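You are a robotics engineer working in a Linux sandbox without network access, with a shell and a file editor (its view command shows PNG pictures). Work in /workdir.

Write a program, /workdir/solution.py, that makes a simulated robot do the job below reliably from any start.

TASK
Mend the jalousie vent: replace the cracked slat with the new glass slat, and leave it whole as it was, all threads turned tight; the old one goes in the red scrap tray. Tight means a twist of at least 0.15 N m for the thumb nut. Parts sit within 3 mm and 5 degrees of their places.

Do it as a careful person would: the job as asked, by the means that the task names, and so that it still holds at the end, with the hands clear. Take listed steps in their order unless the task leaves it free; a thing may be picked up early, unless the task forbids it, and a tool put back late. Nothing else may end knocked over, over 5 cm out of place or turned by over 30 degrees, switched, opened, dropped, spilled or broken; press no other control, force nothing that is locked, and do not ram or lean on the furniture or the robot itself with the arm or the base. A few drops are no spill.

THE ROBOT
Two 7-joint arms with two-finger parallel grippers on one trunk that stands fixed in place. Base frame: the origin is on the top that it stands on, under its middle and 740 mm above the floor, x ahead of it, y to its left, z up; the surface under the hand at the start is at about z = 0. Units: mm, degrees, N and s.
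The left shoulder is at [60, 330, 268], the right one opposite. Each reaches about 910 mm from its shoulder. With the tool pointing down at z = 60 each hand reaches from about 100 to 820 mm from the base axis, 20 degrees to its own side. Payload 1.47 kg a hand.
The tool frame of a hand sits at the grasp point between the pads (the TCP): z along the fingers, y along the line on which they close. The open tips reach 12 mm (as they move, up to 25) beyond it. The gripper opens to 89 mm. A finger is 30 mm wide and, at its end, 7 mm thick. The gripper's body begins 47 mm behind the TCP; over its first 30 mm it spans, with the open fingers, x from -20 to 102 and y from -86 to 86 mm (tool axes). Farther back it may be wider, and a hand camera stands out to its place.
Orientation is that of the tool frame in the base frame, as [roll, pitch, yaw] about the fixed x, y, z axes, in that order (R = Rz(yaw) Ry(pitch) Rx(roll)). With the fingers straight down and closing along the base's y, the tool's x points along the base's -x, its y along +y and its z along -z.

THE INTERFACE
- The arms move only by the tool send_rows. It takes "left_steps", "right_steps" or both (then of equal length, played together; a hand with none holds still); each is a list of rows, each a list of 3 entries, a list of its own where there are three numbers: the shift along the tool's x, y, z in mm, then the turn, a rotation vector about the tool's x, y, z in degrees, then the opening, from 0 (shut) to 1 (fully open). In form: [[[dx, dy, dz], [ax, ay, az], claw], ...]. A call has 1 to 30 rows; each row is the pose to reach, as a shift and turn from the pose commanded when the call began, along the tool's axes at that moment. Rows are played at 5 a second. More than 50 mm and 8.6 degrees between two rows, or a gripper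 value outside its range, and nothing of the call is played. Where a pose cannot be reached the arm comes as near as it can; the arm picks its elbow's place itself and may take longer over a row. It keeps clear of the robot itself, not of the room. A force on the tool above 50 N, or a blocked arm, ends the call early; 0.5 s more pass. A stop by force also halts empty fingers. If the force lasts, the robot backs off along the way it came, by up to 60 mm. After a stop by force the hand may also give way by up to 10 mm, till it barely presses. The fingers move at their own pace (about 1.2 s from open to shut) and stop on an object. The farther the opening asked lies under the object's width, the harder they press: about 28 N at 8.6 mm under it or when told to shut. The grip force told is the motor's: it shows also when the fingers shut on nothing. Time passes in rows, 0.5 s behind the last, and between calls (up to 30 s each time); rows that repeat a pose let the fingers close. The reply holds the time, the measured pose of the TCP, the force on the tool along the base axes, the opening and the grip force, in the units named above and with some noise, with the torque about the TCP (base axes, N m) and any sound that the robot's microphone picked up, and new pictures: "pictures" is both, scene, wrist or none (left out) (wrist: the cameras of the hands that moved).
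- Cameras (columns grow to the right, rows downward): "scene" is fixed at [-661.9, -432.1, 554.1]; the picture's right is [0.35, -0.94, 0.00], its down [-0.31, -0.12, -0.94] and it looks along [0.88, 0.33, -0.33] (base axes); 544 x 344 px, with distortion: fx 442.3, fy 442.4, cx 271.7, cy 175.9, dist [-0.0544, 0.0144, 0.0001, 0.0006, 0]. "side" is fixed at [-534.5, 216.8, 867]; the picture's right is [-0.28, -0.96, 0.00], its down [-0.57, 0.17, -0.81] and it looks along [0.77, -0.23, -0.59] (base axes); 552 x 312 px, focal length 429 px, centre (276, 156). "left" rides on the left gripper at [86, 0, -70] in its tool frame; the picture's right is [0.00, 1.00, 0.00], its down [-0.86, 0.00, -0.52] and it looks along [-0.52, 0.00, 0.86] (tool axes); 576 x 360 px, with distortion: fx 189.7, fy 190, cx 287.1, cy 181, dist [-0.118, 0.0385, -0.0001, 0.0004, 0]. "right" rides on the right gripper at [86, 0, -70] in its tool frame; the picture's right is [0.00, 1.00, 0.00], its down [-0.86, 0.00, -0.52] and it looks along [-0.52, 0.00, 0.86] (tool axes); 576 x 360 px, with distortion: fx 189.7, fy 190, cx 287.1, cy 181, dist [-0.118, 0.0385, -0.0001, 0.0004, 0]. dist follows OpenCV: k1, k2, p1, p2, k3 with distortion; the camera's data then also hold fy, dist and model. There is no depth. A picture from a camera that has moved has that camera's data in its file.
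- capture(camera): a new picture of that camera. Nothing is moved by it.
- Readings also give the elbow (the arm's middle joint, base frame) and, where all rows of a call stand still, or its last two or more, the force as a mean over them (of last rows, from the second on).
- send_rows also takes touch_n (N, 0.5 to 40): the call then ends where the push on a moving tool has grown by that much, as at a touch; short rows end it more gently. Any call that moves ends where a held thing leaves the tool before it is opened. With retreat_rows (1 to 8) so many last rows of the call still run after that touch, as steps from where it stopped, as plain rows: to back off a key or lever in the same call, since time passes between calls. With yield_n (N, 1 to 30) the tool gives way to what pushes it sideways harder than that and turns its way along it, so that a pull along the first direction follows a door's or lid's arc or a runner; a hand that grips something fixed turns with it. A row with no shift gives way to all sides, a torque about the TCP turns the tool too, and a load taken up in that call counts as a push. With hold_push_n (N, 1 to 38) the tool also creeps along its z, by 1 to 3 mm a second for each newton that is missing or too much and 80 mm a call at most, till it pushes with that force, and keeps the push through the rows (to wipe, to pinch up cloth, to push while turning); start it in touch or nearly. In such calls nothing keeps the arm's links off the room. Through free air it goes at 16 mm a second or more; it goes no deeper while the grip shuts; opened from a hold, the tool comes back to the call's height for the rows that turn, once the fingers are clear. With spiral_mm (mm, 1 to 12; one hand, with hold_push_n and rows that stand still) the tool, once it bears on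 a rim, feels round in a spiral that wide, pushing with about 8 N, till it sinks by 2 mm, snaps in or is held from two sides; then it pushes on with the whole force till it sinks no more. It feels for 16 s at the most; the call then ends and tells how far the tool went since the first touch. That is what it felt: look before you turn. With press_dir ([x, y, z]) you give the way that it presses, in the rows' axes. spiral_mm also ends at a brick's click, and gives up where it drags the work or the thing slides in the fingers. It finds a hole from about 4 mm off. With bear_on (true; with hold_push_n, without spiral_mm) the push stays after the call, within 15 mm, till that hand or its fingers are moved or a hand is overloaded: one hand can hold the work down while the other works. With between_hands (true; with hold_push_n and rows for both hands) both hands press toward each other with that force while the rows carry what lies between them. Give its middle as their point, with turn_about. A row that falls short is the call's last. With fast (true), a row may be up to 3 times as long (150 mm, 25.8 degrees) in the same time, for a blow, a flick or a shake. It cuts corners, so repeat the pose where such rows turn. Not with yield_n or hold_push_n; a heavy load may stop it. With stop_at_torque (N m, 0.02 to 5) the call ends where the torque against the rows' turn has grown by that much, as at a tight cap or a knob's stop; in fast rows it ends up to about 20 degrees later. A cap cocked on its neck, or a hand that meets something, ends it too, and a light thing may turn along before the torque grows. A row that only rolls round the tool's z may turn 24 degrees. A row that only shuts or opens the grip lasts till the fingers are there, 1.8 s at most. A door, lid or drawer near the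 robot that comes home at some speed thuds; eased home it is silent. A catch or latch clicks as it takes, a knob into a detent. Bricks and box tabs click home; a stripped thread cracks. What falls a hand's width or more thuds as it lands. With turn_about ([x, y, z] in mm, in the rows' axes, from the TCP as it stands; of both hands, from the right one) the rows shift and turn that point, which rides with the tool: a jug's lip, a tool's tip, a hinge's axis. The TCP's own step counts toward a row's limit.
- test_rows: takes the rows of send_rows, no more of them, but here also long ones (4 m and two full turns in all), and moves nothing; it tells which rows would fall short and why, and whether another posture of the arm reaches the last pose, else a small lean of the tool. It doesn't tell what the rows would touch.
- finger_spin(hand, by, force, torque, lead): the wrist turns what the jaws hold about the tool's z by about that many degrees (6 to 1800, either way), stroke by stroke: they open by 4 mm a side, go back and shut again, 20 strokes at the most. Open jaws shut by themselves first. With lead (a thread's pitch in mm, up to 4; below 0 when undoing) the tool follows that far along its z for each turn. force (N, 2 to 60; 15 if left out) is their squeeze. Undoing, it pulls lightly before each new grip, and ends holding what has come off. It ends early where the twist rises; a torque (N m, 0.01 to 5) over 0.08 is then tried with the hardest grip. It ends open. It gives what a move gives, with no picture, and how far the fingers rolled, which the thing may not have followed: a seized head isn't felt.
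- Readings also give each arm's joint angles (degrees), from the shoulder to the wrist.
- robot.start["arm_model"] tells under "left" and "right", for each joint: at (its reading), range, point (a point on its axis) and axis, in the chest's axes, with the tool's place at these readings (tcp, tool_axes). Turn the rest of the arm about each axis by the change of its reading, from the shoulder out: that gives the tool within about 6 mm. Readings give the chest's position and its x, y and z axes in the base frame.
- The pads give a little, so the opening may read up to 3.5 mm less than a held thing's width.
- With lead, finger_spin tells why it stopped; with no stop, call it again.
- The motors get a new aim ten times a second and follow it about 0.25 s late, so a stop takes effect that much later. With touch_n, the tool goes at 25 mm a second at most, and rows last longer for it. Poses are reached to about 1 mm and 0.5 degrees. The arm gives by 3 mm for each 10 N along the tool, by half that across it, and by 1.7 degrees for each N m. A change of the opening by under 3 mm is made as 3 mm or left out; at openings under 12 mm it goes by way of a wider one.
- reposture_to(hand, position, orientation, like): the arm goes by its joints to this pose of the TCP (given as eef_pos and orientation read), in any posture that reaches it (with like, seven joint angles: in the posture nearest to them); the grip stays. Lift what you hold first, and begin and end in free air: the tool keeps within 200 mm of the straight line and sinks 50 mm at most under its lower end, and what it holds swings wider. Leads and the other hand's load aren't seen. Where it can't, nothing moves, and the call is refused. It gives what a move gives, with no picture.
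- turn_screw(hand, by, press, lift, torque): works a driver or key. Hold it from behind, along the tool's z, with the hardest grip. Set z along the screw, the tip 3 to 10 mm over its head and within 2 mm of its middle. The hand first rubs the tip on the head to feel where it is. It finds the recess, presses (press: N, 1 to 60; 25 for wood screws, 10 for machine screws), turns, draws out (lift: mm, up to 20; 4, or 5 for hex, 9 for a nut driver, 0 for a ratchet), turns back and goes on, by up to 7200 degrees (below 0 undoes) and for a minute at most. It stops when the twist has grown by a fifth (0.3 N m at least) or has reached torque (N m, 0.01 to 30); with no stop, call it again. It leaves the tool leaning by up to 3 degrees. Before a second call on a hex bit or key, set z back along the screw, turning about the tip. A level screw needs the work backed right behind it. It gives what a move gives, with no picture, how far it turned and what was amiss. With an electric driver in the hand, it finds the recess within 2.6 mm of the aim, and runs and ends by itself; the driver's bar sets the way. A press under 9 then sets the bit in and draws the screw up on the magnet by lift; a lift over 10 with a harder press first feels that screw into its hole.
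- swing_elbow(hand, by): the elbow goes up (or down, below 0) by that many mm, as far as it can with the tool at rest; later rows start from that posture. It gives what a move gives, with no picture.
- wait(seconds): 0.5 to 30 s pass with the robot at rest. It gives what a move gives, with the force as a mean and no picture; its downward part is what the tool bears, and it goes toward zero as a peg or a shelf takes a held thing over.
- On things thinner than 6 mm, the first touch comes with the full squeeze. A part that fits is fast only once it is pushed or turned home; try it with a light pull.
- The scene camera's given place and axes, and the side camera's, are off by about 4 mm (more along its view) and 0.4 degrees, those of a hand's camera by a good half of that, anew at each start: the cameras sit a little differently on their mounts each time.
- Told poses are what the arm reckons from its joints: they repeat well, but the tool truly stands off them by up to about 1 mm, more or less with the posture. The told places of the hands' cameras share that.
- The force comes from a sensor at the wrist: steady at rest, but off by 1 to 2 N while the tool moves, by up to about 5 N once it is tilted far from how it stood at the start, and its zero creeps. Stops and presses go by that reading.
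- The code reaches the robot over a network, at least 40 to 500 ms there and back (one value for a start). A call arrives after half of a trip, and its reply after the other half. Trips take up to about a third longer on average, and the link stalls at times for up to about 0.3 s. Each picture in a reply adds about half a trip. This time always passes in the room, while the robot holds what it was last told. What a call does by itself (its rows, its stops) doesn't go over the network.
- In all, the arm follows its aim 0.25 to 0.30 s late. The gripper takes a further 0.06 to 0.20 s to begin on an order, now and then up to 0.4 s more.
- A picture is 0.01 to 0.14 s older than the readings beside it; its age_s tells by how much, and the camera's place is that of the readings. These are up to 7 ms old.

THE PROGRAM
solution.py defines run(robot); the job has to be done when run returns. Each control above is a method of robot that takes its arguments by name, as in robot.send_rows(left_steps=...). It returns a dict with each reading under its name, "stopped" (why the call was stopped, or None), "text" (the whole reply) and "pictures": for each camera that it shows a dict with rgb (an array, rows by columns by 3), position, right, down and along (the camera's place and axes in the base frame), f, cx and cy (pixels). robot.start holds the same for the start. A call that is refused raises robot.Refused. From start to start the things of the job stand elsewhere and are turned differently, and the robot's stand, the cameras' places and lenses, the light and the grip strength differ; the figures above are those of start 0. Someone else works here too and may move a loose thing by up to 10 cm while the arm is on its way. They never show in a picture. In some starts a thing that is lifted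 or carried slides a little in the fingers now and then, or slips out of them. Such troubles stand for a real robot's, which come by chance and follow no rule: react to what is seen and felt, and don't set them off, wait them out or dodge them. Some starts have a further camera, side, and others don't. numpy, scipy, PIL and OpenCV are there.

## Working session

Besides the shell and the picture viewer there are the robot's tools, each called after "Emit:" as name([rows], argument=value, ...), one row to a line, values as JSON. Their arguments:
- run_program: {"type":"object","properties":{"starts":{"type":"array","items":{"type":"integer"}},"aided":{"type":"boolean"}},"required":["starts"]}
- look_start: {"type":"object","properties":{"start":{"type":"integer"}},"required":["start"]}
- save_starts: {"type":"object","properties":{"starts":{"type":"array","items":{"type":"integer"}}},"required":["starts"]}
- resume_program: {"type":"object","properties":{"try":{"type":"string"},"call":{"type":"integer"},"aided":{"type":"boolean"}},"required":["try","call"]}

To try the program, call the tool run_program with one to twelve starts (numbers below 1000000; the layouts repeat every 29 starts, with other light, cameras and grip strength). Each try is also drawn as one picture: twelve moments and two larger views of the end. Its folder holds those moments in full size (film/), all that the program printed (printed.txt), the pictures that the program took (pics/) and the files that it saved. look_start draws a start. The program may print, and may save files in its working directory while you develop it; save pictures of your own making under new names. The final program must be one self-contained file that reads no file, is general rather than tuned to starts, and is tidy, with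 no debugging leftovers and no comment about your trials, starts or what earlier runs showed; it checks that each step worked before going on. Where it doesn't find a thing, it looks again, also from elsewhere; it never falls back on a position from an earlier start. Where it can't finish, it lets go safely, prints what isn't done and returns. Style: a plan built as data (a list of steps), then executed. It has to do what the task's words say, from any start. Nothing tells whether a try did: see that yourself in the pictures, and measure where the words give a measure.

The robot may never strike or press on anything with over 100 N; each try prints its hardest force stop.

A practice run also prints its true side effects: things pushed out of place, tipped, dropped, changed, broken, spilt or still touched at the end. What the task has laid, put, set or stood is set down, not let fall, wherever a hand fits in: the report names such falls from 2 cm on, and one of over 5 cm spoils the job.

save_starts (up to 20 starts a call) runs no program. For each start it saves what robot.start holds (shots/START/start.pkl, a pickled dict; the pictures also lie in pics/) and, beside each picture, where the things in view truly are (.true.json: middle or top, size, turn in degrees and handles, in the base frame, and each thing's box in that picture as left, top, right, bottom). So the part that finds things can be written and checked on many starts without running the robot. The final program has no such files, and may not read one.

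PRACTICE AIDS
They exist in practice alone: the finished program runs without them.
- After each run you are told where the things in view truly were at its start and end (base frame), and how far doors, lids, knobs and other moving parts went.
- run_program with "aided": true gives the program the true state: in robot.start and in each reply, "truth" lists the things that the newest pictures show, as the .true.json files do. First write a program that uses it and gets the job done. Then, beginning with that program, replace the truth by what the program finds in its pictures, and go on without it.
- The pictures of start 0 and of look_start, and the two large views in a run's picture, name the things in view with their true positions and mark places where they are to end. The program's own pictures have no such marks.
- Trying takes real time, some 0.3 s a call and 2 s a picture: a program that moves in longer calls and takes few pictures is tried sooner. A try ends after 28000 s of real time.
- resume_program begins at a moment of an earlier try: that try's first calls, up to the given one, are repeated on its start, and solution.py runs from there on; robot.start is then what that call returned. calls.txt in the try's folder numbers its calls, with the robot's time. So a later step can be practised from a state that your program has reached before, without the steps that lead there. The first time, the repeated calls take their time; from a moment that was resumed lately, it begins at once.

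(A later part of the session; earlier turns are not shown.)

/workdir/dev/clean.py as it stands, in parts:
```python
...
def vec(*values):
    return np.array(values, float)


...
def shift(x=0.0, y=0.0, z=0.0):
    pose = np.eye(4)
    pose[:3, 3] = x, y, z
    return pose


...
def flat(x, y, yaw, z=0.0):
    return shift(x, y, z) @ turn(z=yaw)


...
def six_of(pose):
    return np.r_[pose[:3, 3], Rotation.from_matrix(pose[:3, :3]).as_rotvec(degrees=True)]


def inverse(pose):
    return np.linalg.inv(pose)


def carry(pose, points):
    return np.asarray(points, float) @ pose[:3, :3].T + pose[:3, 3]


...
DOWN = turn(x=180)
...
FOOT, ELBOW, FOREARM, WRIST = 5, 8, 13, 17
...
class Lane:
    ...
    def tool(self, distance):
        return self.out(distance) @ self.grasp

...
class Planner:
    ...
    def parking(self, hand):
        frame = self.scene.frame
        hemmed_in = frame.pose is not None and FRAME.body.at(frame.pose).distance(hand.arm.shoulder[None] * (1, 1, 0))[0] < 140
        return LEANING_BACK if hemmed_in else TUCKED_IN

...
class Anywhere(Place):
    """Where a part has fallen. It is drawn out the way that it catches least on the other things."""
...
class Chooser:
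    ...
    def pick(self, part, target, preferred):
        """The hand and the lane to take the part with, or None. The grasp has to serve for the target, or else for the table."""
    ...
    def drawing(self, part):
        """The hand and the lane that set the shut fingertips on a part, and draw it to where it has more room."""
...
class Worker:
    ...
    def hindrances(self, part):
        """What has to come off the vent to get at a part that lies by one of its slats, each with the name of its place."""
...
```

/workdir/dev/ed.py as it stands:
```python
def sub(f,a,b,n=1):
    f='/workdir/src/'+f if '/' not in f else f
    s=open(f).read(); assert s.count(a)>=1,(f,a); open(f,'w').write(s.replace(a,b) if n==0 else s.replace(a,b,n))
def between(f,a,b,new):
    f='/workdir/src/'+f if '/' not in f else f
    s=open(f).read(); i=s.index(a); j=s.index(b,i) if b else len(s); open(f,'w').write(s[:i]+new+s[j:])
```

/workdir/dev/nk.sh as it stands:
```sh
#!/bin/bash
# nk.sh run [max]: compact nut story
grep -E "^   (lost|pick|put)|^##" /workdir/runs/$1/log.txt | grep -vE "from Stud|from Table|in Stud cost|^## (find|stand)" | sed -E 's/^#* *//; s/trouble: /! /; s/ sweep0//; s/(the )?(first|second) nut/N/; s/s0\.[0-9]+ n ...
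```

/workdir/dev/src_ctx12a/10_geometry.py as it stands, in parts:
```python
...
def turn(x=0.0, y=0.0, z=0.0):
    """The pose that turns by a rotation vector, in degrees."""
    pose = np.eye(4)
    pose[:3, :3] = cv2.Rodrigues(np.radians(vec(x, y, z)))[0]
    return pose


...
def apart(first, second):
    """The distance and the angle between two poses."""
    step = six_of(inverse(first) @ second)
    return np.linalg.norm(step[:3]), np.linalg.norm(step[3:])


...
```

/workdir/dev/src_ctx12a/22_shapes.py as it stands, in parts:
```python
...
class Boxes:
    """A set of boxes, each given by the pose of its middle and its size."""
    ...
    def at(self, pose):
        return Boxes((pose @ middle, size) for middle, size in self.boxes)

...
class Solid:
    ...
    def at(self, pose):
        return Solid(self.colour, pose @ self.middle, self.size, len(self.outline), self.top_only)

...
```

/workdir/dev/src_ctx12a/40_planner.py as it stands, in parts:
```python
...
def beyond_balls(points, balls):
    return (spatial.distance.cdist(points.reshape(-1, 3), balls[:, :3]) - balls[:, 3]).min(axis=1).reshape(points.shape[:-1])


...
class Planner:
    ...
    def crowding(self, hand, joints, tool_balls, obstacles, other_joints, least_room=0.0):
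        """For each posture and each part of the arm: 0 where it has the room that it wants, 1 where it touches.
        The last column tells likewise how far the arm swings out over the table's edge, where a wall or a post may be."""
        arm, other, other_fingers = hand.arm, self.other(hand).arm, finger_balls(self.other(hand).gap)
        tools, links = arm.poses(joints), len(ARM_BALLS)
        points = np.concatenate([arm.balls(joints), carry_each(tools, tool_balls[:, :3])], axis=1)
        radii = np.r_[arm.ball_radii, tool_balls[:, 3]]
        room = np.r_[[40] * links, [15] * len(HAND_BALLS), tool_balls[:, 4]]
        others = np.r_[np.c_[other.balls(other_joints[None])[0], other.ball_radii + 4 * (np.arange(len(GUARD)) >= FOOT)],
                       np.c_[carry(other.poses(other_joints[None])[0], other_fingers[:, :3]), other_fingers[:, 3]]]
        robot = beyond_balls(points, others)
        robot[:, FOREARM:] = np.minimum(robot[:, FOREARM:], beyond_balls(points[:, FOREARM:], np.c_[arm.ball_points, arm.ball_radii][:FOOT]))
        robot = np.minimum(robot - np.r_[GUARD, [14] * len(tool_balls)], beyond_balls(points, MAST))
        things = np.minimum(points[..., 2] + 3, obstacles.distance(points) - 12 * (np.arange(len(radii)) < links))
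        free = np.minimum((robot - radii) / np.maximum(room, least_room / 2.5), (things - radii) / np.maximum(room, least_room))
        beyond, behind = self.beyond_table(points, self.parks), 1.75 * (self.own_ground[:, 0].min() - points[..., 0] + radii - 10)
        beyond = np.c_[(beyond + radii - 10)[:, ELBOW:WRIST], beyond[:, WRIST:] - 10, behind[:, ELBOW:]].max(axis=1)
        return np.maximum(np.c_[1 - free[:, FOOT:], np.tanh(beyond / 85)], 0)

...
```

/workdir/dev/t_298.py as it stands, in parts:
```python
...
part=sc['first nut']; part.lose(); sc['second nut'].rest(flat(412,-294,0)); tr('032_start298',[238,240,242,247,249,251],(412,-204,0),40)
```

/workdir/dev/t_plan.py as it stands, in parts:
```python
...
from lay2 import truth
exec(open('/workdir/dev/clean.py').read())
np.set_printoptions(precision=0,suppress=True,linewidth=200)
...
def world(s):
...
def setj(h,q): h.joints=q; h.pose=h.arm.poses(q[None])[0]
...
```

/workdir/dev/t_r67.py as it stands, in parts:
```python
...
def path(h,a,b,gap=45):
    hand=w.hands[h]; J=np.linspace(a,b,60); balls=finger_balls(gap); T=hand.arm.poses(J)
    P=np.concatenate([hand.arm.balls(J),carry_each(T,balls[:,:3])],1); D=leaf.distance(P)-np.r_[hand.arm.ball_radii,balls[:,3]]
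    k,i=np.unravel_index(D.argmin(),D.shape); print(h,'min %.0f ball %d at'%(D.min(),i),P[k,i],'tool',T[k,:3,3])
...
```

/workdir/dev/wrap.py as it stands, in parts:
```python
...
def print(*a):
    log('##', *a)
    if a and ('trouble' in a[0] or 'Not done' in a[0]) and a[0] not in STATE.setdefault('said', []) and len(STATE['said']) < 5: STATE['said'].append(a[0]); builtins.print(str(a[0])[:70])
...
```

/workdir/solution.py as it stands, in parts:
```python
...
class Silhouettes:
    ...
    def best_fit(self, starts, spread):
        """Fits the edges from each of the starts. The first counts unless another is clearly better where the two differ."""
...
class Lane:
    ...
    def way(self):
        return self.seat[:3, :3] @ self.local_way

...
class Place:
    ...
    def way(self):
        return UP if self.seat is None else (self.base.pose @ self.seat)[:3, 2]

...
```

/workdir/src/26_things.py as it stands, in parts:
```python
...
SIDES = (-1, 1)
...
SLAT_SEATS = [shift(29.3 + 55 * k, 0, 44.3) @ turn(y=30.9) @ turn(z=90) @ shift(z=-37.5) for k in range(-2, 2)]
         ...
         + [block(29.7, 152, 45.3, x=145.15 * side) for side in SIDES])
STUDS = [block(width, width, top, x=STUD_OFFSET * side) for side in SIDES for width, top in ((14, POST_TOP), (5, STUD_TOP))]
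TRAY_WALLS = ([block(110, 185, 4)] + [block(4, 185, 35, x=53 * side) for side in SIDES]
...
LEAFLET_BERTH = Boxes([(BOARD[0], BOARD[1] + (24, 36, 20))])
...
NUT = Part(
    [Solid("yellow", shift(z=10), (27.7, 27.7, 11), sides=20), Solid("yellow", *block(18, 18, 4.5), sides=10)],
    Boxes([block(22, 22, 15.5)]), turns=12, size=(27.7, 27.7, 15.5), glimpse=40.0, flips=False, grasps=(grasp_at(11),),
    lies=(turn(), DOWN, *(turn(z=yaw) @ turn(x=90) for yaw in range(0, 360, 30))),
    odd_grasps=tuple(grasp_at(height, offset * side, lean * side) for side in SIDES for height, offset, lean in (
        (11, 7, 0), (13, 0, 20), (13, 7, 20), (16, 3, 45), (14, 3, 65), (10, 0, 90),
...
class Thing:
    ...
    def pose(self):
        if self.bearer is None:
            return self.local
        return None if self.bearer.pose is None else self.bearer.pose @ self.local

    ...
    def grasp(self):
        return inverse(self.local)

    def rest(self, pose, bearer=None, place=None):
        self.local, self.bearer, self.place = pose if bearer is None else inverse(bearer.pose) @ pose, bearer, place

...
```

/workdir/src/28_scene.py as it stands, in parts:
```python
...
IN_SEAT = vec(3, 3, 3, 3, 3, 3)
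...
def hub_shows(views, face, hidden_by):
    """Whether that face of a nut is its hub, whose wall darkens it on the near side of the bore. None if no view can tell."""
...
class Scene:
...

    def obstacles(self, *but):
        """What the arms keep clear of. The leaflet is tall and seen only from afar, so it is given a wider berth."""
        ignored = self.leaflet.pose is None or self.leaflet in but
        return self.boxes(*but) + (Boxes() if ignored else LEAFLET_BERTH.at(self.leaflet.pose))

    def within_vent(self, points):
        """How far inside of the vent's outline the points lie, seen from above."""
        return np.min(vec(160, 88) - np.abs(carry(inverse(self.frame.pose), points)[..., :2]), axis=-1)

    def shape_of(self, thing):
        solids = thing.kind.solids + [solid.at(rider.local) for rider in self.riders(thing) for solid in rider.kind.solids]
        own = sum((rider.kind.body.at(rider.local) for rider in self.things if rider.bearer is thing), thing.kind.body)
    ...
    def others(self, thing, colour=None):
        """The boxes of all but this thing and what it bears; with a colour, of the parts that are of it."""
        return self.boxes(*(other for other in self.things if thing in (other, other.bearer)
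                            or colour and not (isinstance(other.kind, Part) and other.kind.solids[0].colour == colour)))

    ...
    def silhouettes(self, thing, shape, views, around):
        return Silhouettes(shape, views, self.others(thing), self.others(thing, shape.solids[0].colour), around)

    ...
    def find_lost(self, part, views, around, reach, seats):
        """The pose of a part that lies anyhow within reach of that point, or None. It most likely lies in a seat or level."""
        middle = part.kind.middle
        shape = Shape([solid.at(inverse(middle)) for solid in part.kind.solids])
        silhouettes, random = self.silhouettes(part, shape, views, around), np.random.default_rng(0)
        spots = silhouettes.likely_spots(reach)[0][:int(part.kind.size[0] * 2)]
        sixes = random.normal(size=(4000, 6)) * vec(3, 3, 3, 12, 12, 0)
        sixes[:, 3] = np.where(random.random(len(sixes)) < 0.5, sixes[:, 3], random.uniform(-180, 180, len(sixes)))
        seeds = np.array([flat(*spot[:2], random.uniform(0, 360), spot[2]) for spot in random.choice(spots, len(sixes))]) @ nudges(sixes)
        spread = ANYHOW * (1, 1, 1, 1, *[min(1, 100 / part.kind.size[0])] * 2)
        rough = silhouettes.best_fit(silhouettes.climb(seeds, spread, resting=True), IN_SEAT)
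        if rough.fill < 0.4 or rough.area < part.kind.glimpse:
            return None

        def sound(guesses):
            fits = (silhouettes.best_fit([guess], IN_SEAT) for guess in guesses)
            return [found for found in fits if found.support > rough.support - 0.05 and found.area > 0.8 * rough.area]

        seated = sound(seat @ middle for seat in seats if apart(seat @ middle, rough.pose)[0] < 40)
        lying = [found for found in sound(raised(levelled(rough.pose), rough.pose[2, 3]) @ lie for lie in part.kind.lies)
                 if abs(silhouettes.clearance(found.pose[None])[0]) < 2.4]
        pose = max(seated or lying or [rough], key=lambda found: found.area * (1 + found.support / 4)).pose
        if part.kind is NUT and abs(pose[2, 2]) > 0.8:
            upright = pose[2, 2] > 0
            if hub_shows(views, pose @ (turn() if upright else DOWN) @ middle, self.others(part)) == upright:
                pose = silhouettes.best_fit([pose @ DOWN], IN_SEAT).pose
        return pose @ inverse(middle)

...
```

View /workdir/view/m.png

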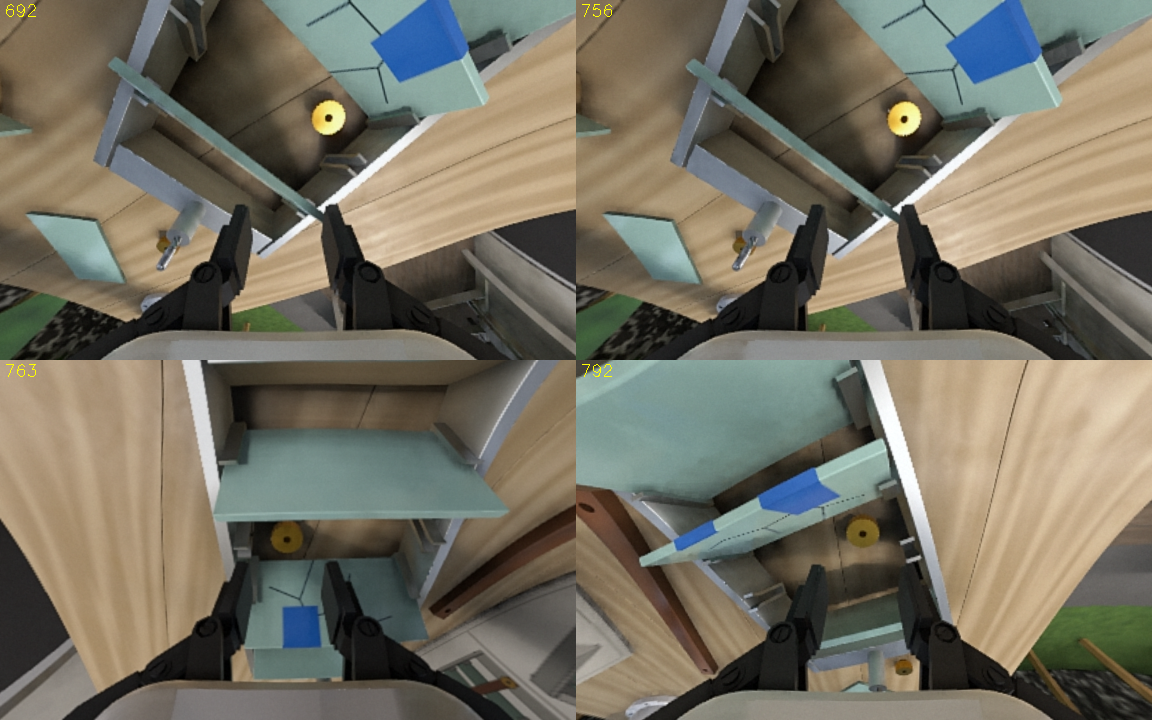

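```bash
cd /workdir; cat > /tmp/e3.py <<'P'
import sys; sys.path.insert(0,'/workdir/dev')
from ed import *
sub('26_things.py','''STUDS = [''','''CLIPS = Boxes([(seat @ shift(72 * side, 0, 20), vec(15, 18, 48)) for seat in SLAT_SEATS for side in SIDES])
STUDS = [''')
between('28_scene.py','    def obstacles(self','    def within_vent','''    def obstacles(self, *but):
        """What the arms keep clear of. The leaflet is tall and seen only from afar, so it is given a wider berth.
        The clips matter only to fingers that go down into the vent after a nut."""
        boxes = self.boxes(*but)
        if self.leaflet.pose is not None and self.leaflet not in but:
            boxes += LEAFLET_BERTH.at(self.leaflet.pose)
        if any(thing and thing.kind is NUT for thing in but):
            boxes += CLIPS.at(self.frame.pose)
        return boxes

''')
sub('28_scene.py','if rough.fill < 0.4 or','if rough.fill < (0.25 if part.kind is NUT else 0.4) or')
P
python /tmp/e3.py; grep -n "class Boxes" -A22 src/22_shapes.py | grep -n "add" -A2; rm -f dev/trial.py; ./build.sh; cat > dev/t_clip.py <<'P'
import sys; sys.argv,A=sys.argv[:1],sys.argv[1:]
exec(open('/workdir/dev/t_plan.py').read().split("def one(s)")[0])
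def one(a):
    s,fr,off,p=a; w=world(s); sc=w.scene; sc.frame.local=flat(*fr); part=sc['second nut']
    for h in w.hands.values(): setj(h,w.planner.parking(h))
    for k in off: sc.slats[k].rest(None)
    sc['keeper bar'].rest(None); sc['first nut'].rest(None); part.rest(flat(*p,0),None,Anywhere(sc))
    c=w.choose.pick(part,w.table,w.hand); t='%d local%s '%(s,carry(inverse(sc.frame.pose),part.pose[:3,3]))
    if c: return t+'%s cost%.1f grasp%s'%(c[0].name,c[1].cost,six_of(c[1].grasp@DOWN))
    t+='NOPICK hind%s'%[h[0] for h in w.hindrances(part)]
    try: h,l=w.choose.drawing(part); t+=' draw%s'%((l.onward[0][:3,3]-l.tool(0)[:3,3])@sc.frame.pose[:3,:3])
    except Trouble as e: t+=str(e)
    return t
from multiprocessing import Pool
for r in Pool(2).imap(one,[(41,(328,-149,-68),(2,3),(310,-195)),(53,(474,-97,18),(1,),(471,-139))]): print(r,flush=True)
P
timeout 200 python dev/t_clip.py; dev/nk.sh 033_start298 300 | grep -vE "^lost|^pick|^put .* in .* cost" | uniq -c | sed -E 's/^ *1 //; s/^ *//' | cut -c1-60 | tr '\n' ';' | cut -c1-2500
```

```text
7:14-    def __add__(self, other):
8-15-        return Boxes(self.boxes + other.boxes)
9-16-
2174 solution.py
smoke ok
41 local[ 36. -34.   0.] left cost7.2 grasp[ -6.   0.  29.  -0. -20.  -0.]
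53 local[-16. -39.   0.] NOPICK hind['cracked slat']neither hand can get at the second nut
undo;DROP N [260 -156 146] 0;! N slipped out of the fingers;lay N aside;lay the keeper bar aside;lay the slat 1 aside;lay N aside;put the slat 1 back;put slat 1 in Clips None;put the keeper bar back;put N back;undo;tighten;DROP N [216 -96 157] 0;! N slipped out of the fingers;lay N aside;lay the keeper bar aside;lay the slat 1 aside;lay N aside;! neither hand can take N as it lies;2 ! something is in the way;put the slat 1 back;! the slat 1 slipped out of the fingers;! the jaws shut to 66 mm, not on the slat 1;put slat 1 in Clips None;put the keeper bar back;put N back;tighten;DROP N [219 -97 157] 0;! N slipped out of the fingers;lay N aside;lay the keeper bar aside;lay the slat 1 aside;lay N aside;! neither hand can take N as it lies;6 ! N doesn't lie as it should;! N slipped out of the fingers;2 ! N doesn't lie as it should;put the slat 1 back;! the slat 1 slipped out of the fingers;put slat 1 in Clips None;put the keeper bar back;put N back;tighten;The vent is mended.;
```

```bash
cd /workdir; dev/nk.sh 033_start298 400 | awk '/DROP N \[219/{f=1} f' | grep -E " N " | grep -v "^! " | sed -n '4,42p' | cut -c1-80
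```

```text
put N in Table cost0 seat[409 -202 0 -69] tilt0
lay N aside
lost@1210 N [211 -58 8 -18] f0.96 a435 err[0 0 -0 -0] tilt180/179
lost@1235 N [186 -100 7 6] f0.99 a437 
pick N left cost6 g180
put N in Table cost41 seat[361 -153 15 -158] tilt180
lost@1273 N [362 -153 7 36] f1.00 a451 
lost@1295 N [362 -155 8 45] f0.99 a462 
pick N right cost8 g115
put N in Table cost18 seat[218 297 11 -68] tilt90
lost@1338 N [213 307 12 -155] f0.91 a557 err[0 -0 -1 0] tilt90/89
lost@1357 N [212 309 14 28] f0.95 a396 err[-0 1 0 0] tilt90/92
pick N right cost6 g-65
put N in Table cost3 seat[362 166 6 21] tilt20
lost@1397 N [363 168 8 111] f0.99 a452 
lost@1417 N [362 167 7 17] f0.95 a435 
pick N right cost9 g125
put N in Table cost18 seat[217 296 14 -68] tilt90
lost@1460 N [214 302 12 -155] f0.79 a420 err[0 -0 -1 0] tilt90/89
lost@1480 N [212 306 13 26] f0.95 a1032 err[-1 1 -0 0] tilt90/89
pick N right cost6 g-65
put N in Table cost3 seat[363 166 6 20] tilt20
lost@1521 N [365 166 8 -117] f0.99 a465 err[0 -1 -0 -0] tilt180/178
lost@1546 N [365 167 7 51] f0.95 a495 err[0 -0 -1 -0] tilt180/179
pick N right cost8 g125
put N in Table cost18 seat[218 296 14 -68] tilt90
lost@1587 N [214 309 13 23] f0.99 a1182 err[-1 2 -0 0] tilt90/90
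lost@1605 N [214 308 14 20] f0.93 a649 err[-1 1 0 -0] tilt90/92
pick N right cost6 g-65
lost@1640 N [214 306 14 19] f0.95 a665 err[-0 1 0 -0] tilt90/91
pick N right cost7 g-65
put N in Table cost3 seat[362 166 6 21] tilt20
lost@1684 N [363 167 6 -96] f0.99 a497 
lost@1706 N [364 168 7 -147] f0.93 a420 
pick N right cost8 g125
put N in Table cost19 seat[218 298 14 -68] tilt90
lost@1746 N [211 306 14 25] f0.94 a688 err[-1 1 0 0] tilt90/91
lost@1764 N [213 303 14 -156] f0.82 a451 err[-0 -1 0 0] tilt90/88
pick N right cost8 g-90
```

```bash
cd /workdir; cat > /tmp/e4.py <<'P'
import sys; sys.path.insert(0,'/workdir/dev')
from ed import *
between('28_scene.py','        if part.kind is NUT and abs(pose[2, 2]) > 0.8:','    def taped_slat','''        if part.kind is NUT and self.wrong_way_round(part, pose, views):
            pose = silhouettes.best_fit([pose @ DOWN], IN_SEAT).pose
        return pose @ inverse(middle)

    def wrong_way_round(self, nut, middle, views):
        """A nut's outline hardly tells its two faces apart. If it lies flat its shading does;
        if it stands on its rim where it was last seen, it still faces the same way."""
        if abs(middle[2, 2]) > 0.8:
            upright = middle[2, 2] > 0
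            return hub_shows(views, middle @ (turn() if upright else DOWN) @ NUT.middle, self.others(nut)) == upright
        before = nut.last_seen @ NUT.middle
        return apart(before, middle)[0] < 35 and before[:3, 2] @ middle[:3, 2] < -0.7

''')
P
python /tmp/e4.py; ./build.sh; grep -n "def apart" -A5 src/10_geometry.py; timeout 120 python dev/t_298.py; awk 'length>140' solution.py | cut -c1-60; ls dev/trial.py 2>/dev/null; grep -c "dev logging" solution.py; cp -r src dev/src_ctx12b
```

```text
2181 solution.py
smoke ok
83:def apart(first, second):
84-    """The distance and the angle between two poses."""
85-    step = six_of(inverse(first) @ second)
86-    return np.linalg.norm(step[:3]), np.linalg.norm(step[3:])
87-
88-
[171, 173, 175, 183, 185, 187] [ 409.49 -293.48    7.74] 179 fill0.95 a576 [np.True_]
[216, 218, 220, 224, 226, 228] [ 410.61 -300.51    6.62] 177 fill0.61 a373 [np.True_]
[238, 240, 242, 247, 249, 251] [ 412.96 -300.49    8.26] 179 fill0.86 a563 [np.True_]
[289, 291, 293, 297, 299, 302] [ 412.87 -300.48    8.4 ] 179 fill0.87 a550 [np.True_]
[238, 240, 242, 247, 249, 251] [ 411.27 -208.71    9.04] 1 fill0.97 a591 [np.False_]
        robot[:, FOREARM:] = np.minimum(robot[:, FOREARM:], 
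0
```

```bash
cd /workdir; cat > /tmp/e5.py <<'P'
import sys; sys.path.insert(0,'/workdir/dev')
from ed import *
sub('40_planner.py','''        robot = beyond_balls(points, others)
        robot[:, FOREARM:] = np.minimum(robot[:, FOREARM:], beyond_balls(points[:, FOREARM:], np.c_[arm.ball_points, arm.ball_radii][:FOOT]))
''','''        robot, own_foot = beyond_balls(points, others), np.c_[arm.ball_points, arm.ball_radii][:FOOT]
        robot[:, FOREARM:] = np.minimum(robot[:, FOREARM:], beyond_balls(points[:, FOREARM:], own_foot))
''')
P
python /tmp/e5.py; ./build.sh; timeout 100 python dev/t_294.py 2>&1 | tail -5; timeout 200 python dev/t_plan.py 13 14; cp -r src/* dev/src_ctx12b/
```

```text
2181 solution.py
smoke ok
[array([ 549., -221.,   18.])] 1.568500280380249
[483, 485, 487] [ 548.63 -215.74   14.81] 91 fill0.66 a72 []
[373, 375, 377, 382, 384, 386] [ 363.95 -239.49   10.68] 179 fill0.98 a750 []
[423, 425, 427, 430, 432, 434] [ 295.64 -212.96   10.08] 178 fill0.96 a530 []
[array([ 414., -203.,    6.]), array([432., -32., 114.])]
13 63s 48 n53/29 v0.0 v0.0 R1/0 L1/0 L0/1 OVER[-0. -0.][51. 20.]4.9,0.2 L0/0b52 R0/0s70 L0/0 R0/1 L0/1
14 30s 43 n71/42 v0.4 v0.0 L1/0 R1/2 L0/0 R0/0b52 R1/0s70 L0/0 L0/1 R0/1
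```

Emit:
run_program(starts=[303,304,305,306,307,308,309,310,311,312,313,314])

```text
start 303: the program ran to its end; ended at 1480 s after 642 calls; force stops 0; side effects: none; picture: runs/034_start303/film.png
truly, at the start (base frame, mm): jalousie frame middle [494.0, 3.0, 53.0], turned -27.0 degrees; glass slat middle [422.0, 40.0, 44.0], turned -27.0 degrees; glass slat middle [471.0, 14.0, 44.0], turned -27.0 degrees; glass slat middle [179.0, 86.0, 48.0], turned 3.0 degrees; glass slat middle [569.0, -36.0, 44.0], turned -27.0 degrees; keeper bar middle [494.0, 3.0, 87.0], turned -27.0 degrees; thumb nut middle [365.0, 69.0, 100.0], turned -27.0 degrees; thumb nut middle [623.0, -64.0, 100.0], turned -27.0 degrees; cracked slat middle [520.0, -11.0, 44.0], turned -27.0 degrees; red scrap tray top [853.0, 166.0, 4.0], turned 3.0 degrees; leaflet middle [546.0, 328.0, 133.0], turned 4.0 degrees; slat holder middle [179.0, 86.0, 17.0], turned 3.0 degrees
truly, at the end (base frame, mm): jalousie frame middle [493.0, 2.0, 53.0], turned -27.0 degrees; glass slat middle [421.0, 39.0, 44.0], turned -27.0 degrees; glass slat middle [470.0, 14.0, 44.0], turned -27.0 degrees; glass slat middle [519.0, -11.0, 44.0], turned 153.0 degrees; glass slat middle [568.0, -36.0, 44.0], turned -27.0 degrees; keeper bar middle [493.0, 2.0, 86.0], turned -27.0 degrees; thumb nut middle [363.0, 67.0, 100.0], turned 89.0 degrees; thumb nut middle [622.0, -63.0, 100.0], turned -148.0 degrees; cracked slat middle [868.0, 163.0, 7.0], turned -2.0 degrees; red scrap tray top [853.0, 166.0, 4.0], turned 3.0 degrees; leaflet middle [546.0, 328.0, 133.0], turned 4.0 degrees
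find the vent, the new slat and the scrap tray
stand the leaflet up, should it have toppled
find what was hidden
find the cracked slat
undo the first thumb nut
undo the second thumb nut
take the keeper bar off
lay the cracked slat in the scrap tray
  trouble: the cracked slat slipped out of the fingers
  trouble: the jaws shut to 10 mm, not on the cracked slat
fit the new slat
  trouble: the new slat stops 24 mm short of its seat
  trouble: the new slat stops 46 mm short of its seat
  trouble: something is in the way
  trouble: the new slat can't be put there as it was held
put the keeper bar back
tighten the first thumb nut
tighten the second thumb nut
The vent is mended.

start 304: the program ran to its end; ended at 1074 s after 543 calls; force stops 0; side effects: none; picture: runs/034_start304/film.png
truly, at the start (base frame, mm): jalousie frame middle [453.0, -86.0, 53.0], turned -34.0 degrees; glass slat middle [386.0, -41.0, 44.0], turned -34.0 degrees; glass slat middle [431.0, -71.0, 44.0], turned -34.0 degrees; glass slat middle [57.0, 159.0, 48.0], turned 28.0 degrees; glass slat middle [522.0, -133.0, 44.0], turned -34.0 degrees; keeper bar middle [453.0, -86.0, 87.0], turned -34.0 degrees; thumb nut middle [332.0, -5.0, 100.0], turned -34.0 degrees; thumb nut middle [573.0, -166.0, 100.0], turned -34.0 degrees; cracked slat middle [477.0, -102.0, 44.0], turned -34.0 degrees; red scrap tray top [784.0, 64.0, 4.0], turned 12.0 degrees; leaflet middle [402.0, 298.0, 133.0], turned -15.0 degrees
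truly, at the end (base frame, mm): jalousie frame middle [452.0, -85.0, 53.0], turned -34.0 degrees; glass slat middle [385.0, -40.0, 44.0], turned -34.0 degrees; glass slat middle [430.0, -71.0, 44.0], turned -34.0 degrees; glass slat middle [476.0, -102.0, 44.0], turned 146.0 degrees; glass slat middle [522.0, -132.0, 44.0], turned -34.0 degrees; keeper bar middle [452.0, -86.0, 86.0], turned -34.0 degrees; thumb nut middle [331.0, -5.0, 100.0], turned 134.0 degrees; thumb nut middle [572.0, -166.0, 100.0], turned -11.0 degrees; cracked slat middle [794.0, 72.0, 7.0], turned 22.0 degrees; red scrap tray top [784.0, 64.0, 4.0], turned 12.0 degrees; leaflet middle [402.0, 298.0, 133.0], turned -15.0 degrees
find the vent, the new slat and the scrap tray
stand the leaflet up, should it have toppled
find what was hidden
find the cracked slat
undo the first thumb nut
undo the second thumb nut
take the keeper bar off
lay the cracked slat in the scrap tray
fit the new slat
  trouble: the new slat stops 27 mm short of its seat
  trouble: the new slat stops 29 mm short of its seat
  trouble: something is in the way
  trouble: the new slat can't be put there as it was held
put the keeper bar back
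tighten the first thumb nut
tighten the second thumb nut
The vent is mended.

start 305: the program ran to its end; ended at 1284 s after 594 calls; force stops 0; side effects: none; picture: runs/034_start305/film.png
truly, at the start (base frame, mm): jalousie frame middle [452.0, 4.0, 53.0], turned 14.0 degrees; glass slat middle [373.0, -15.0, 44.0], turned 14.0 degrees; glass slat middle [427.0, -2.0, 44.0], turned 14.0 degrees; glass slat middle [202.0, 93.0, 48.0], turned 10.0 degrees; glass slat middle [533.0, 25.0, 44.0], turned 14.0 degrees; keeper bar middle [452.0, 4.0, 87.0], turned 14.0 degrees; thumb nut middle [311.0, -31.0, 100.0], turned 14.0 degrees; thumb nut middle [592.0, 40.0, 100.0], turned 14.0 degrees; cracked slat middle [480.0, 12.0, 44.0], turned 14.0 degrees; red scrap tray top [776.0, 42.0, 4.0], turned 177.0 degrees; leaflet middle [486.0, 310.0, 133.0], turned -6.0 degrees; scrap tray middle [776.0, 42.0, 18.0], turned 177.0 degrees; slat holder middle [202.0, 93.0, 17.0], turned 10.0 degrees
truly, at the end (base frame, mm): jalousie frame middle [451.0, 5.0, 53.0], turned 14.0 degrees; glass slat middle [373.0, -15.0, 44.0], turned 14.0 degrees; glass slat middle [426.0, -2.0, 44.0], turned 14.0 degrees; glass slat middle [480.0, 12.0, 44.0], turned -166.0 degrees; glass slat middle [533.0, 26.0, 44.0], turned 14.0 degrees; keeper bar middle [452.0, 5.0, 86.0], turned 14.0 degrees; thumb nut middle [311.0, -31.0, 100.0], turned 121.0 degrees; thumb nut middle [592.0, 41.0, 100.0], turned 14.0 degrees; cracked slat middle [784.0, 37.0, 7.0], turned 167.0 degrees; red scrap tray top [776.0, 42.0, 4.0], turned 177.0 degrees; leaflet middle [486.0, 310.0, 133.0], turned -6.0 degrees
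find the vent, the new slat and the scrap tray
stand the leaflet up, should it have toppled
find what was hidden
find the cracked slat
undo the first thumb nut
undo the second thumb nut
take the keeper bar off
lay the cracked slat in the scrap tray
fit the new slat
put the keeper bar back
  trouble: something is in the way
  trouble: the keeper bar has moved
tighten the first thumb nut
tighten the second thumb nut
  trouble: the second nut slipped out of the fingers
  trouble: the second nut doesn't lie as it should
  trouble: the second nut can't be put there as it was held
The vent is mended.

start 306: the program ran to its end; ended at 732 s after 416 calls; force stops 0; side effects: none; picture: runs/034_start306/film.png
truly, at the start (base frame, mm): jalousie frame middle [517.0, -89.0, 53.0], turned 36.0 degrees; glass slat middle [451.0, -136.0, 44.0], turned 36.0 degrees; glass slat middle [496.0, -104.0, 44.0], turned 36.0 degrees; glass slat middle [259.0, -38.0, 48.0], turned -9.0 degrees; glass slat middle [585.0, -41.0, 44.0], turned 36.0 degrees; keeper bar middle [517.0, -89.0, 87.0], turned 36.0 degrees; thumb nut middle [399.0, -174.0, 100.0], turned 36.0 degrees; thumb nut middle [635.0, -5.0, 100.0], turned 36.0 degrees; cracked slat middle [541.0, -72.0, 44.0], turned 36.0 degrees; red scrap tray top [910.0, 147.0, 4.0], turned -36.0 degrees; leaflet middle [479.0, 323.0, 133.0], turned -2.0 degrees; slat holder middle [259.0, -38.0, 17.0], turned -9.0 degrees
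truly, at the end (base frame, mm): jalousie frame middle [516.0, -89.0, 53.0], turned 36.0 degrees; glass slat middle [450.0, -136.0, 44.0], turned 36.0 degrees; glass slat middle [495.0, -104.0, 44.0], turned 36.0 degrees; glass slat middle [540.0, -72.0, 44.0], turned -144.0 degrees; glass slat middle [585.0, -40.0, 44.0], turned 36.0 degrees; keeper bar middle [517.0, -89.0, 86.0], turned 35.0 degrees; thumb nut middle [398.0, -173.0, 100.0], turned -105.0 degrees; thumb nut middle [634.0, -4.0, 100.0], turned -8.0 degrees; cracked slat middle [923.0, 137.0, 7.0], turned 144.0 degrees; red scrap tray top [910.0, 147.0, 4.0], turned -36.0 degrees; leaflet middle [479.0, 323.0, 133.0], turned -2.0 degrees
find the vent, the new slat and the scrap tray
stand the leaflet up, should it have toppled
find what was hidden
find the cracked slat
undo the first thumb nut
undo the second thumb nut
take the keeper bar off
lay the cracked slat in the scrap tray
fit the new slat
put the keeper bar back
tighten the first thumb nut
tighten the second thumb nut
The vent is mended.

start 307: the program ran to its end; ended at 790 s after 408 calls; force stops 0; side effects: none; picture: runs/034_start307/film.png
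truly, at the start (base frame, mm): jalousie frame middle [383.0, -306.0, 53.0], turned -23.0 degrees; glass slat middle [308.0, -275.0, 44.0], turned -23.0 degrees; glass slat middle [359.0, -296.0, 44.0], turned -23.0 degrees; glass slat middle [187.0, -31.0, 48.0], turned -31.0 degrees; glass slat middle [460.0, -339.0, 44.0], turned -23.0 degrees; keeper bar middle [383.0, -306.0, 87.0], turned -23.0 degrees; thumb nut middle [249.0, -250.0, 100.0], turned -23.0 degrees; thumb nut middle [516.0, -362.0, 100.0], turned -23.0 degrees; cracked slat middle [410.0, -317.0, 44.0], turned -23.0 degrees; red scrap tray top [654.0, -466.0, 4.0], turned -54.0 degrees; leaflet middle [544.0, 22.0, 133.0], turned -43.0 degrees; slat holder middle [187.0, -31.0, 17.0], turned -31.0 degrees
truly, at the end (base frame, mm): jalousie frame middle [382.0, -307.0, 53.0], turned -23.0 degrees; glass slat middle [307.0, -275.0, 44.0], turned -23.0 degrees; glass slat middle [358.0, -297.0, 44.0], turned -23.0 degrees; glass slat middle [409.0, -318.0, 44.0], turned -23.0 degrees; glass slat middle [459.0, -340.0, 44.0], turned -23.0 degrees; keeper bar middle [382.0, -306.0, 86.0], turned -23.0 degrees; thumb nut middle [248.0, -250.0, 100.0], turned 53.0 degrees; thumb nut middle [515.0, -364.0, 100.0], turned 25.0 degrees; cracked slat middle [674.0, -466.0, 7.0], turned 124.0 degrees; red scrap tray top [654.0, -466.0, 4.0], turned -54.0 degrees
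find the vent, the new slat and the scrap tray
stand the leaflet up, should it have toppled
find what was hidden
find the cracked slat
undo the first thumb nut
undo the second thumb nut
take the keeper bar off
lay the cracked slat in the scrap tray
fit the new slat
put the keeper bar back
tighten the first thumb nut
tighten the second thumb nut
The vent is mended.

start 308: the program ran to its end; ended at 813 s after 434 calls; force stops 0; side effects: none; picture: runs/034_start308/film.png
truly, at the start (base frame, mm): jalousie frame middle [374.0, -17.0, 53.0], turned 5.0 degrees; glass slat middle [293.0, -23.0, 44.0], turned 5.0 degrees; glass slat middle [348.0, -19.0, 44.0], turned 5.0 degrees; glass slat middle [135.0, 11.0, 48.0], turned -23.0 degrees; glass slat middle [458.0, -10.0, 44.0], turned 5.0 degrees; keeper bar middle [374.0, -17.0, 87.0], turned 5.0 degrees; thumb nut middle [229.0, -28.0, 100.0], turned 5.0 degrees; thumb nut middle [518.0, -6.0, 100.0], turned 4.0 degrees; cracked slat middle [403.0, -15.0, 44.0], turned 5.0 degrees; leaflet middle [431.0, 112.0, 128.0], turned -165.0 degrees; slat holder middle [135.0, 11.0, 17.0], turned -23.0 degrees
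truly, at the end (base frame, mm): jalousie frame middle [374.0, -16.0, 53.0], turned 4.0 degrees; glass slat middle [293.0, -22.0, 44.0], turned 4.0 degrees; glass slat middle [348.0, -18.0, 44.0], turned 4.0 degrees; glass slat middle [403.0, -15.0, 44.0], turned -176.0 degrees; glass slat middle [458.0, -10.0, 44.0], turned 4.0 degrees; keeper bar middle [373.0, -16.0, 86.0], turned 4.0 degrees; thumb nut middle [229.0, -27.0, 100.0], turned 81.0 degrees; thumb nut middle [519.0, -5.0, 100.0], turned 168.0 degrees; cracked slat middle [785.0, 131.0, 7.0], turned 107.0 degrees; red scrap tray top [784.0, 128.0, 4.0], turned -9.0 degrees; leaflet middle [398.0, 300.0, 133.0], turned -168.0 degrees
find the vent, the new slat and the scrap tray
stand the leaflet up, should it have toppled
find what was hidden
find the cracked slat
undo the first thumb nut
undo the second thumb nut
take the keeper bar off
lay the cracked slat in the scrap tray
fit the new slat
put the keeper bar back
tighten the first thumb nut
tighten the second thumb nut
The vent is mended.

start 309: the program ran to its end; ended at 906 s after 510 calls; force stops 0; side effects: none; picture: runs/034_start309/film.png
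truly, at the start (base frame, mm): jalousie frame middle [275.0, 207.0, 53.0], turned -76.0 degrees; glass slat middle [256.0, 285.0, 44.0], turned -76.0 degrees; glass slat middle [269.0, 232.0, 44.0], turned -76.0 degrees; glass slat middle [251.0, 518.0, 48.0], turned -126.0 degrees; glass slat middle [295.0, 125.0, 44.0], turned -76.0 degrees; keeper bar middle [275.0, 207.0, 87.0], turned -76.0 degrees; thumb nut middle [241.0, 348.0, 100.0], turned -76.0 degrees; thumb nut middle [310.0, 66.0, 100.0], turned -76.0 degrees; cracked slat middle [282.0, 179.0, 44.0], turned -76.0 degrees; red scrap tray top [291.0, -231.0, 4.0], turned -104.0 degrees; slat holder middle [251.0, 518.0, 17.0], turned -126.0 degrees; leaflet middle [618.0, 180.0, 133.0], turned -90.0 degrees; scrap tray middle [291.0, -231.0, 18.0], turned -104.0 degrees
truly, at the end (base frame, mm): jalousie frame middle [274.0, 206.0, 53.0], turned -77.0 degrees; glass slat middle [255.0, 285.0, 44.0], turned -77.0 degrees; glass slat middle [268.0, 231.0, 44.0], turned -77.0 degrees; glass slat middle [281.0, 178.0, 44.0], turned -77.0 degrees; glass slat middle [294.0, 125.0, 44.0], turned -77.0 degrees; keeper bar middle [274.0, 207.0, 86.0], turned -76.0 degrees; thumb nut middle [240.0, 347.0, 100.0], turned 82.0 degrees; thumb nut middle [308.0, 65.0, 100.0], turned -30.0 degrees; cracked slat middle [292.0, -242.0, 7.0], turned -96.0 degrees; red scrap tray top [291.0, -231.0, 4.0], turned -104.0 degrees; leaflet middle [618.0, 180.0, 133.0], turned -90.0 degrees
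find the vent, the new slat and the scrap tray
stand the leaflet up, should it have toppled
find what was hidden
find the cracked slat
undo the first thumb nut
undo the second thumb nut
take the keeper bar off
lay the cracked slat in the scrap tray
fit the new slat
put the keeper bar back
tighten the first thumb nut
tighten the second thumb nut
The vent is mended.

start 310: the program ran to its end; ended at 901 s after 463 calls; force stops 0; side effects: none; picture: runs/034_start310/film.png
truly, at the start (base frame, mm): jalousie frame middle [269.0, -152.0, 53.0], turned -94.0 degrees; glass slat middle [274.0, -71.0, 44.0], turned -94.0 degrees; glass slat middle [270.0, -126.0, 44.0], turned -94.0 degrees; glass slat middle [61.0, 131.0, 48.0], turned -61.0 degrees; glass slat middle [264.0, -236.0, 44.0], turned -94.0 degrees; keeper bar middle [269.0, -152.0, 87.0], turned -94.0 degrees; thumb nut middle [278.0, -7.0, 100.0], turned -94.0 degrees; thumb nut middle [260.0, -297.0, 100.0], turned -94.0 degrees; cracked slat middle [267.0, -181.0, 44.0], turned -94.0 degrees; red scrap tray top [577.0, -332.0, 4.0], turned -13.0 degrees; leaflet middle [582.0, 55.0, 133.0], turned -41.0 degrees; scrap tray middle [577.0, -332.0, 18.0], turned -13.0 degrees
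truly, at the end (base frame, mm): jalousie frame middle [269.0, -153.0, 53.0], turned -94.0 degrees; glass slat middle [274.0, -72.0, 44.0], turned -94.0 degrees; glass slat middle [270.0, -127.0, 44.0], turned -94.0 degrees; glass slat middle [268.0, -182.0, 44.0], turned -94.0 degrees; glass slat middle [263.0, -237.0, 44.0], turned -94.0 degrees; keeper bar middle [268.0, -153.0, 86.0], turned -94.0 degrees; thumb nut middle [278.0, -8.0, 100.0], turned 104.0 degrees; thumb nut middle [259.0, -298.0, 100.0], turned -78.0 degrees; cracked slat middle [587.0, -337.0, 7.0], turned -17.0 degrees; red scrap tray top [573.0, -330.0, 4.0], turned -11.0 degrees; scrap tray middle [573.0, -330.0, 18.0], turned -11.0 degrees; leaflet middle [582.0, 55.0, 133.0], turned -41.0 degrees
find the vent, the new slat and the scrap tray
stand the leaflet up, should it have toppled
find what was hidden
find the cracked slat
undo the first thumb nut
undo the second thumb nut
take the keeper bar off
lay the cracked slat in the scrap tray
  trouble: the cracked slat slipped out of the fingers
fit the new slat
put the keeper bar back
tighten the first thumb nut
tighten the second thumb nut
The vent is mended.

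start 311: the program ran to its end; ended at 786 s after 415 calls; force stops 0; side effects: none; picture: runs/034_start311/film.png
truly, at the start (base frame, mm): jalousie frame middle [642.0, -34.0, 53.0], turned 66.0 degrees; glass slat middle [610.0, -108.0, 44.0], turned 66.0 degrees; glass slat middle [632.0, -58.0, 44.0], turned 66.0 degrees; glass slat middle [195.0, -77.0, 48.0], turned -24.0 degrees; glass slat middle [676.0, 43.0, 44.0], turned 66.0 degrees; keeper bar middle [642.0, -34.0, 87.0], turned 66.0 degrees; thumb nut middle [584.0, -167.0, 100.0], turned 66.0 degrees; thumb nut middle [701.0, 98.0, 100.0], turned 66.0 degrees; cracked slat middle [654.0, -8.0, 44.0], turned 66.0 degrees; red scrap tray top [873.0, 4.0, 4.0], turned 3.0 degrees; slat holder middle [195.0, -77.0, 17.0], turned -24.0 degrees; leaflet middle [629.0, 326.0, 133.0], turned -5.0 degrees
truly, at the end (base frame, mm): jalousie frame middle [641.0, -35.0, 53.0], turned 66.0 degrees; glass slat middle [608.0, -108.0, 44.0], turned 66.0 degrees; glass slat middle [630.0, -58.0, 44.0], turned 66.0 degrees; glass slat middle [654.0, -8.0, 44.0], turned 66.0 degrees; glass slat middle [675.0, 42.0, 44.0], turned 66.0 degrees; keeper bar middle [640.0, -35.0, 86.0], turned 66.0 degrees; thumb nut middle [581.0, -167.0, 100.0], turned 73.0 degrees; thumb nut middle [700.0, 98.0, 100.0], turned -7.0 degrees; cracked slat middle [880.0, 3.0, 7.0], turned -1.0 degrees; red scrap tray top [874.0, 4.0, 4.0], turned 3.0 degrees; leaflet middle [629.0, 326.0, 133.0], turned -5.0 degrees
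find the vent, the new slat and the scrap tray
stand the leaflet up, should it have toppled
find what was hidden
find the cracked slat
undo the first thumb nut
undo the second thumb nut
take the keeper bar off
lay the cracked slat in the scrap tray
fit the new slat
put the keeper bar back
tighten the first thumb nut
tighten the second thumb nut
The vent is mended.

start 312: the program ran to its end; ended at 733 s after 415 calls; force stops 0; side effects: none; picture: runs/034_start312/film.png
truly, at the start (base frame, mm): jalousie frame middle [379.0, -154.0, 53.0], turned -34.0 degrees; glass slat middle [312.0, -109.0, 44.0], turned -34.0 degrees; glass slat middle [358.0, -140.0, 44.0], turned -34.0 degrees; glass slat middle [164.0, 81.0, 48.0], turned -59.0 degrees; glass slat middle [449.0, -202.0, 44.0], turned -34.0 degrees; keeper bar middle [379.0, -154.0, 87.0], turned -34.0 degrees; thumb nut middle [259.0, -73.0, 100.0], turned -34.0 degrees; thumb nut middle [499.0, -236.0, 100.0], turned -34.0 degrees; cracked slat middle [403.0, -171.0, 44.0], turned -34.0 degrees; red scrap tray top [606.0, -483.0, 4.0], turned -67.0 degrees; leaflet middle [588.0, 32.0, 133.0], turned -42.0 degrees; scrap tray middle [606.0, -483.0, 18.0], turned -67.0 degrees; slat holder middle [164.0, 81.0, 17.0], turned -59.0 degrees
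truly, at the end (base frame, mm): jalousie frame middle [378.0, -155.0, 53.0], turned -35.0 degrees; glass slat middle [312.0, -109.0, 44.0], turned -35.0 degrees; glass slat middle [357.0, -140.0, 44.0], turned -35.0 degrees; glass slat middle [402.0, -172.0, 44.0], turned -35.0 degrees; glass slat middle [447.0, -203.0, 44.0], turned -35.0 degrees; keeper bar middle [378.0, -156.0, 86.0], turned -35.0 degrees; thumb nut middle [259.0, -72.0, 100.0], turned -46.0 degrees; thumb nut middle [497.0, -238.0, 100.0], turned 40.0 degrees; cracked slat middle [614.0, -492.0, 7.0], turned -59.0 degrees; red scrap tray top [606.0, -483.0, 4.0], turned -67.0 degrees
find the vent, the new slat and the scrap tray
stand the leaflet up, should it have toppled
find what was hidden
find the cracked slat
undo the first thumb nut
undo the second thumb nut
take the keeper bar off
lay the cracked slat in the scrap tray
fit the new slat
put the keeper bar back
tighten the first thumb nut
tighten the second thumb nut
The vent is mended.

start 313: the program ran to its end; ended at 1145 s after 602 calls; force stops 0; side effects: none; picture: runs/034_start313/film.png
truly, at the start (base frame, mm): jalousie frame middle [390.0, -175.0, 53.0], turned -64.0 degrees; glass slat middle [355.0, -102.0, 44.0], turned -64.0 degrees; glass slat middle [379.0, -151.0, 44.0], turned -64.0 degrees; glass slat middle [196.0, 65.0, 48.0], turned -75.0 degrees; glass slat middle [427.0, -251.0, 44.0], turned -64.0 degrees; keeper bar middle [390.0, -175.0, 87.0], turned -64.0 degrees; thumb nut middle [327.0, -44.0, 100.0], turned -64.0 degrees; thumb nut middle [453.0, -305.0, 100.0], turned -64.0 degrees; cracked slat middle [403.0, -201.0, 44.0], turned -64.0 degrees; red scrap tray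 top [636.0, -478.0, 4.0], turned -8.0 degrees; leaflet middle [594.0, 29.0, 133.0], turned -39.0 degrees; slat holder middle [196.0, 65.0, 17.0], turned -75.0 degrees; scrap tray middle [636.0, -478.0, 18.0], turned -8.0 degrees
truly, at the end (base frame, mm): jalousie frame middle [387.0, -179.0, 53.0], turned -65.0 degrees; glass slat middle [354.0, -105.0, 44.0], turned -65.0 degrees; glass slat middle [377.0, -155.0, 44.0], turned -65.0 degrees; glass slat middle [400.0, -205.0, 44.0], turned -65.0 degrees; glass slat middle [423.0, -255.0, 44.0], turned -65.0 degrees; keeper bar middle [387.0, -178.0, 86.0], turned -65.0 degrees; thumb nut middle [327.0, -47.0, 100.0], turned 37.0 degrees; thumb nut middle [448.0, -310.0, 100.0], turned 173.0 degrees; cracked slat middle [645.0, -477.0, 7.0], turned -2.0 degrees; red scrap tray top [636.0, -478.0, 4.0], turned -8.0 degrees
find the vent, the new slat and the scrap tray
stand the leaflet up, should it have toppled
find what was hidden
find the cracked slat
undo the first thumb nut
undo the second thumb nut
  trouble: the second nut slipped out of the fingers
take the keeper bar off
lay the cracked slat in the scrap tray
fit the new slat
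put the keeper bar back
tighten the first thumb nut
tighten the second thumb nut
  trouble: the second nut stops 18 mm short of its seat
  trouble: the second nut can't be put there as it was held
  trouble: the second nut stops 10 mm short of its seat
  trouble: something is in the way
  trouble: the second nut can't be put there as it was held
The vent is mended.

start 314: the program ran to its end; ended at 824 s after 432 calls; force stops 0; side effects: none; picture: runs/034_start314/film.png
truly, at the start (base frame, mm): jalousie frame middle [468.0, -82.0, 53.0], turned 25.0 degrees; glass slat middle [394.0, -117.0, 44.0], turned 25.0 degrees; glass slat middle [444.0, -93.0, 44.0], turned 25.0 degrees; glass slat middle [211.0, 59.0, 48.0], turned 18.0 degrees; glass slat middle [544.0, -47.0, 44.0], turned 25.0 degrees; keeper bar middle [468.0, -82.0, 87.0], turned 25.0 degrees; thumb nut middle [336.0, -144.0, 100.0], turned 25.0 degrees; thumb nut middle [599.0, -21.0, 100.0], turned 25.0 degrees; cracked slat middle [494.0, -70.0, 44.0], turned 25.0 degrees; red scrap tray top [884.0, 169.0, 4.0], turned -13.0 degrees; leaflet middle [510.0, 266.0, 133.0], turned -19.0 degrees; slat holder middle [211.0, 59.0, 17.0], turned 18.0 degrees
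truly, at the end (base frame, mm): jalousie frame middle [467.0, -82.0, 53.0], turned 25.0 degrees; glass slat middle [393.0, -116.0, 44.0], turned 25.0 degrees; glass slat middle [443.0, -93.0, 44.0], turned 25.0 degrees; glass slat middle [493.0, -70.0, 44.0], turned -155.0 degrees; glass slat middle [543.0, -47.0, 44.0], turned 25.0 degrees; keeper bar middle [467.0, -82.0, 86.0], turned 25.0 degrees; thumb nut middle [335.0, -143.0, 100.0], turned -158.0 degrees; thumb nut middle [598.0, -21.0, 100.0], turned -111.0 degrees; cracked slat middle [899.0, 172.0, 7.0], turned -10.0 degrees; red scrap tray top [884.0, 168.0, 4.0], turned -12.0 degrees; leaflet middle [510.0, 266.0, 133.0], turned -19.0 degrees
find the vent, the new slat and the scrap tray
stand the leaflet up, should it have toppled
find what was hidden
find the cracked slat
undo the first thumb nut
undo the second thumb nut
take the keeper bar off
lay the cracked slat in the scrap tray
fit the new slat
put the keeper bar back
tighten the first thumb nut
  trouble: the first nut has moved
  trouble: the first nut has moved
tighten the second thumb nut
The vent is mended.
```

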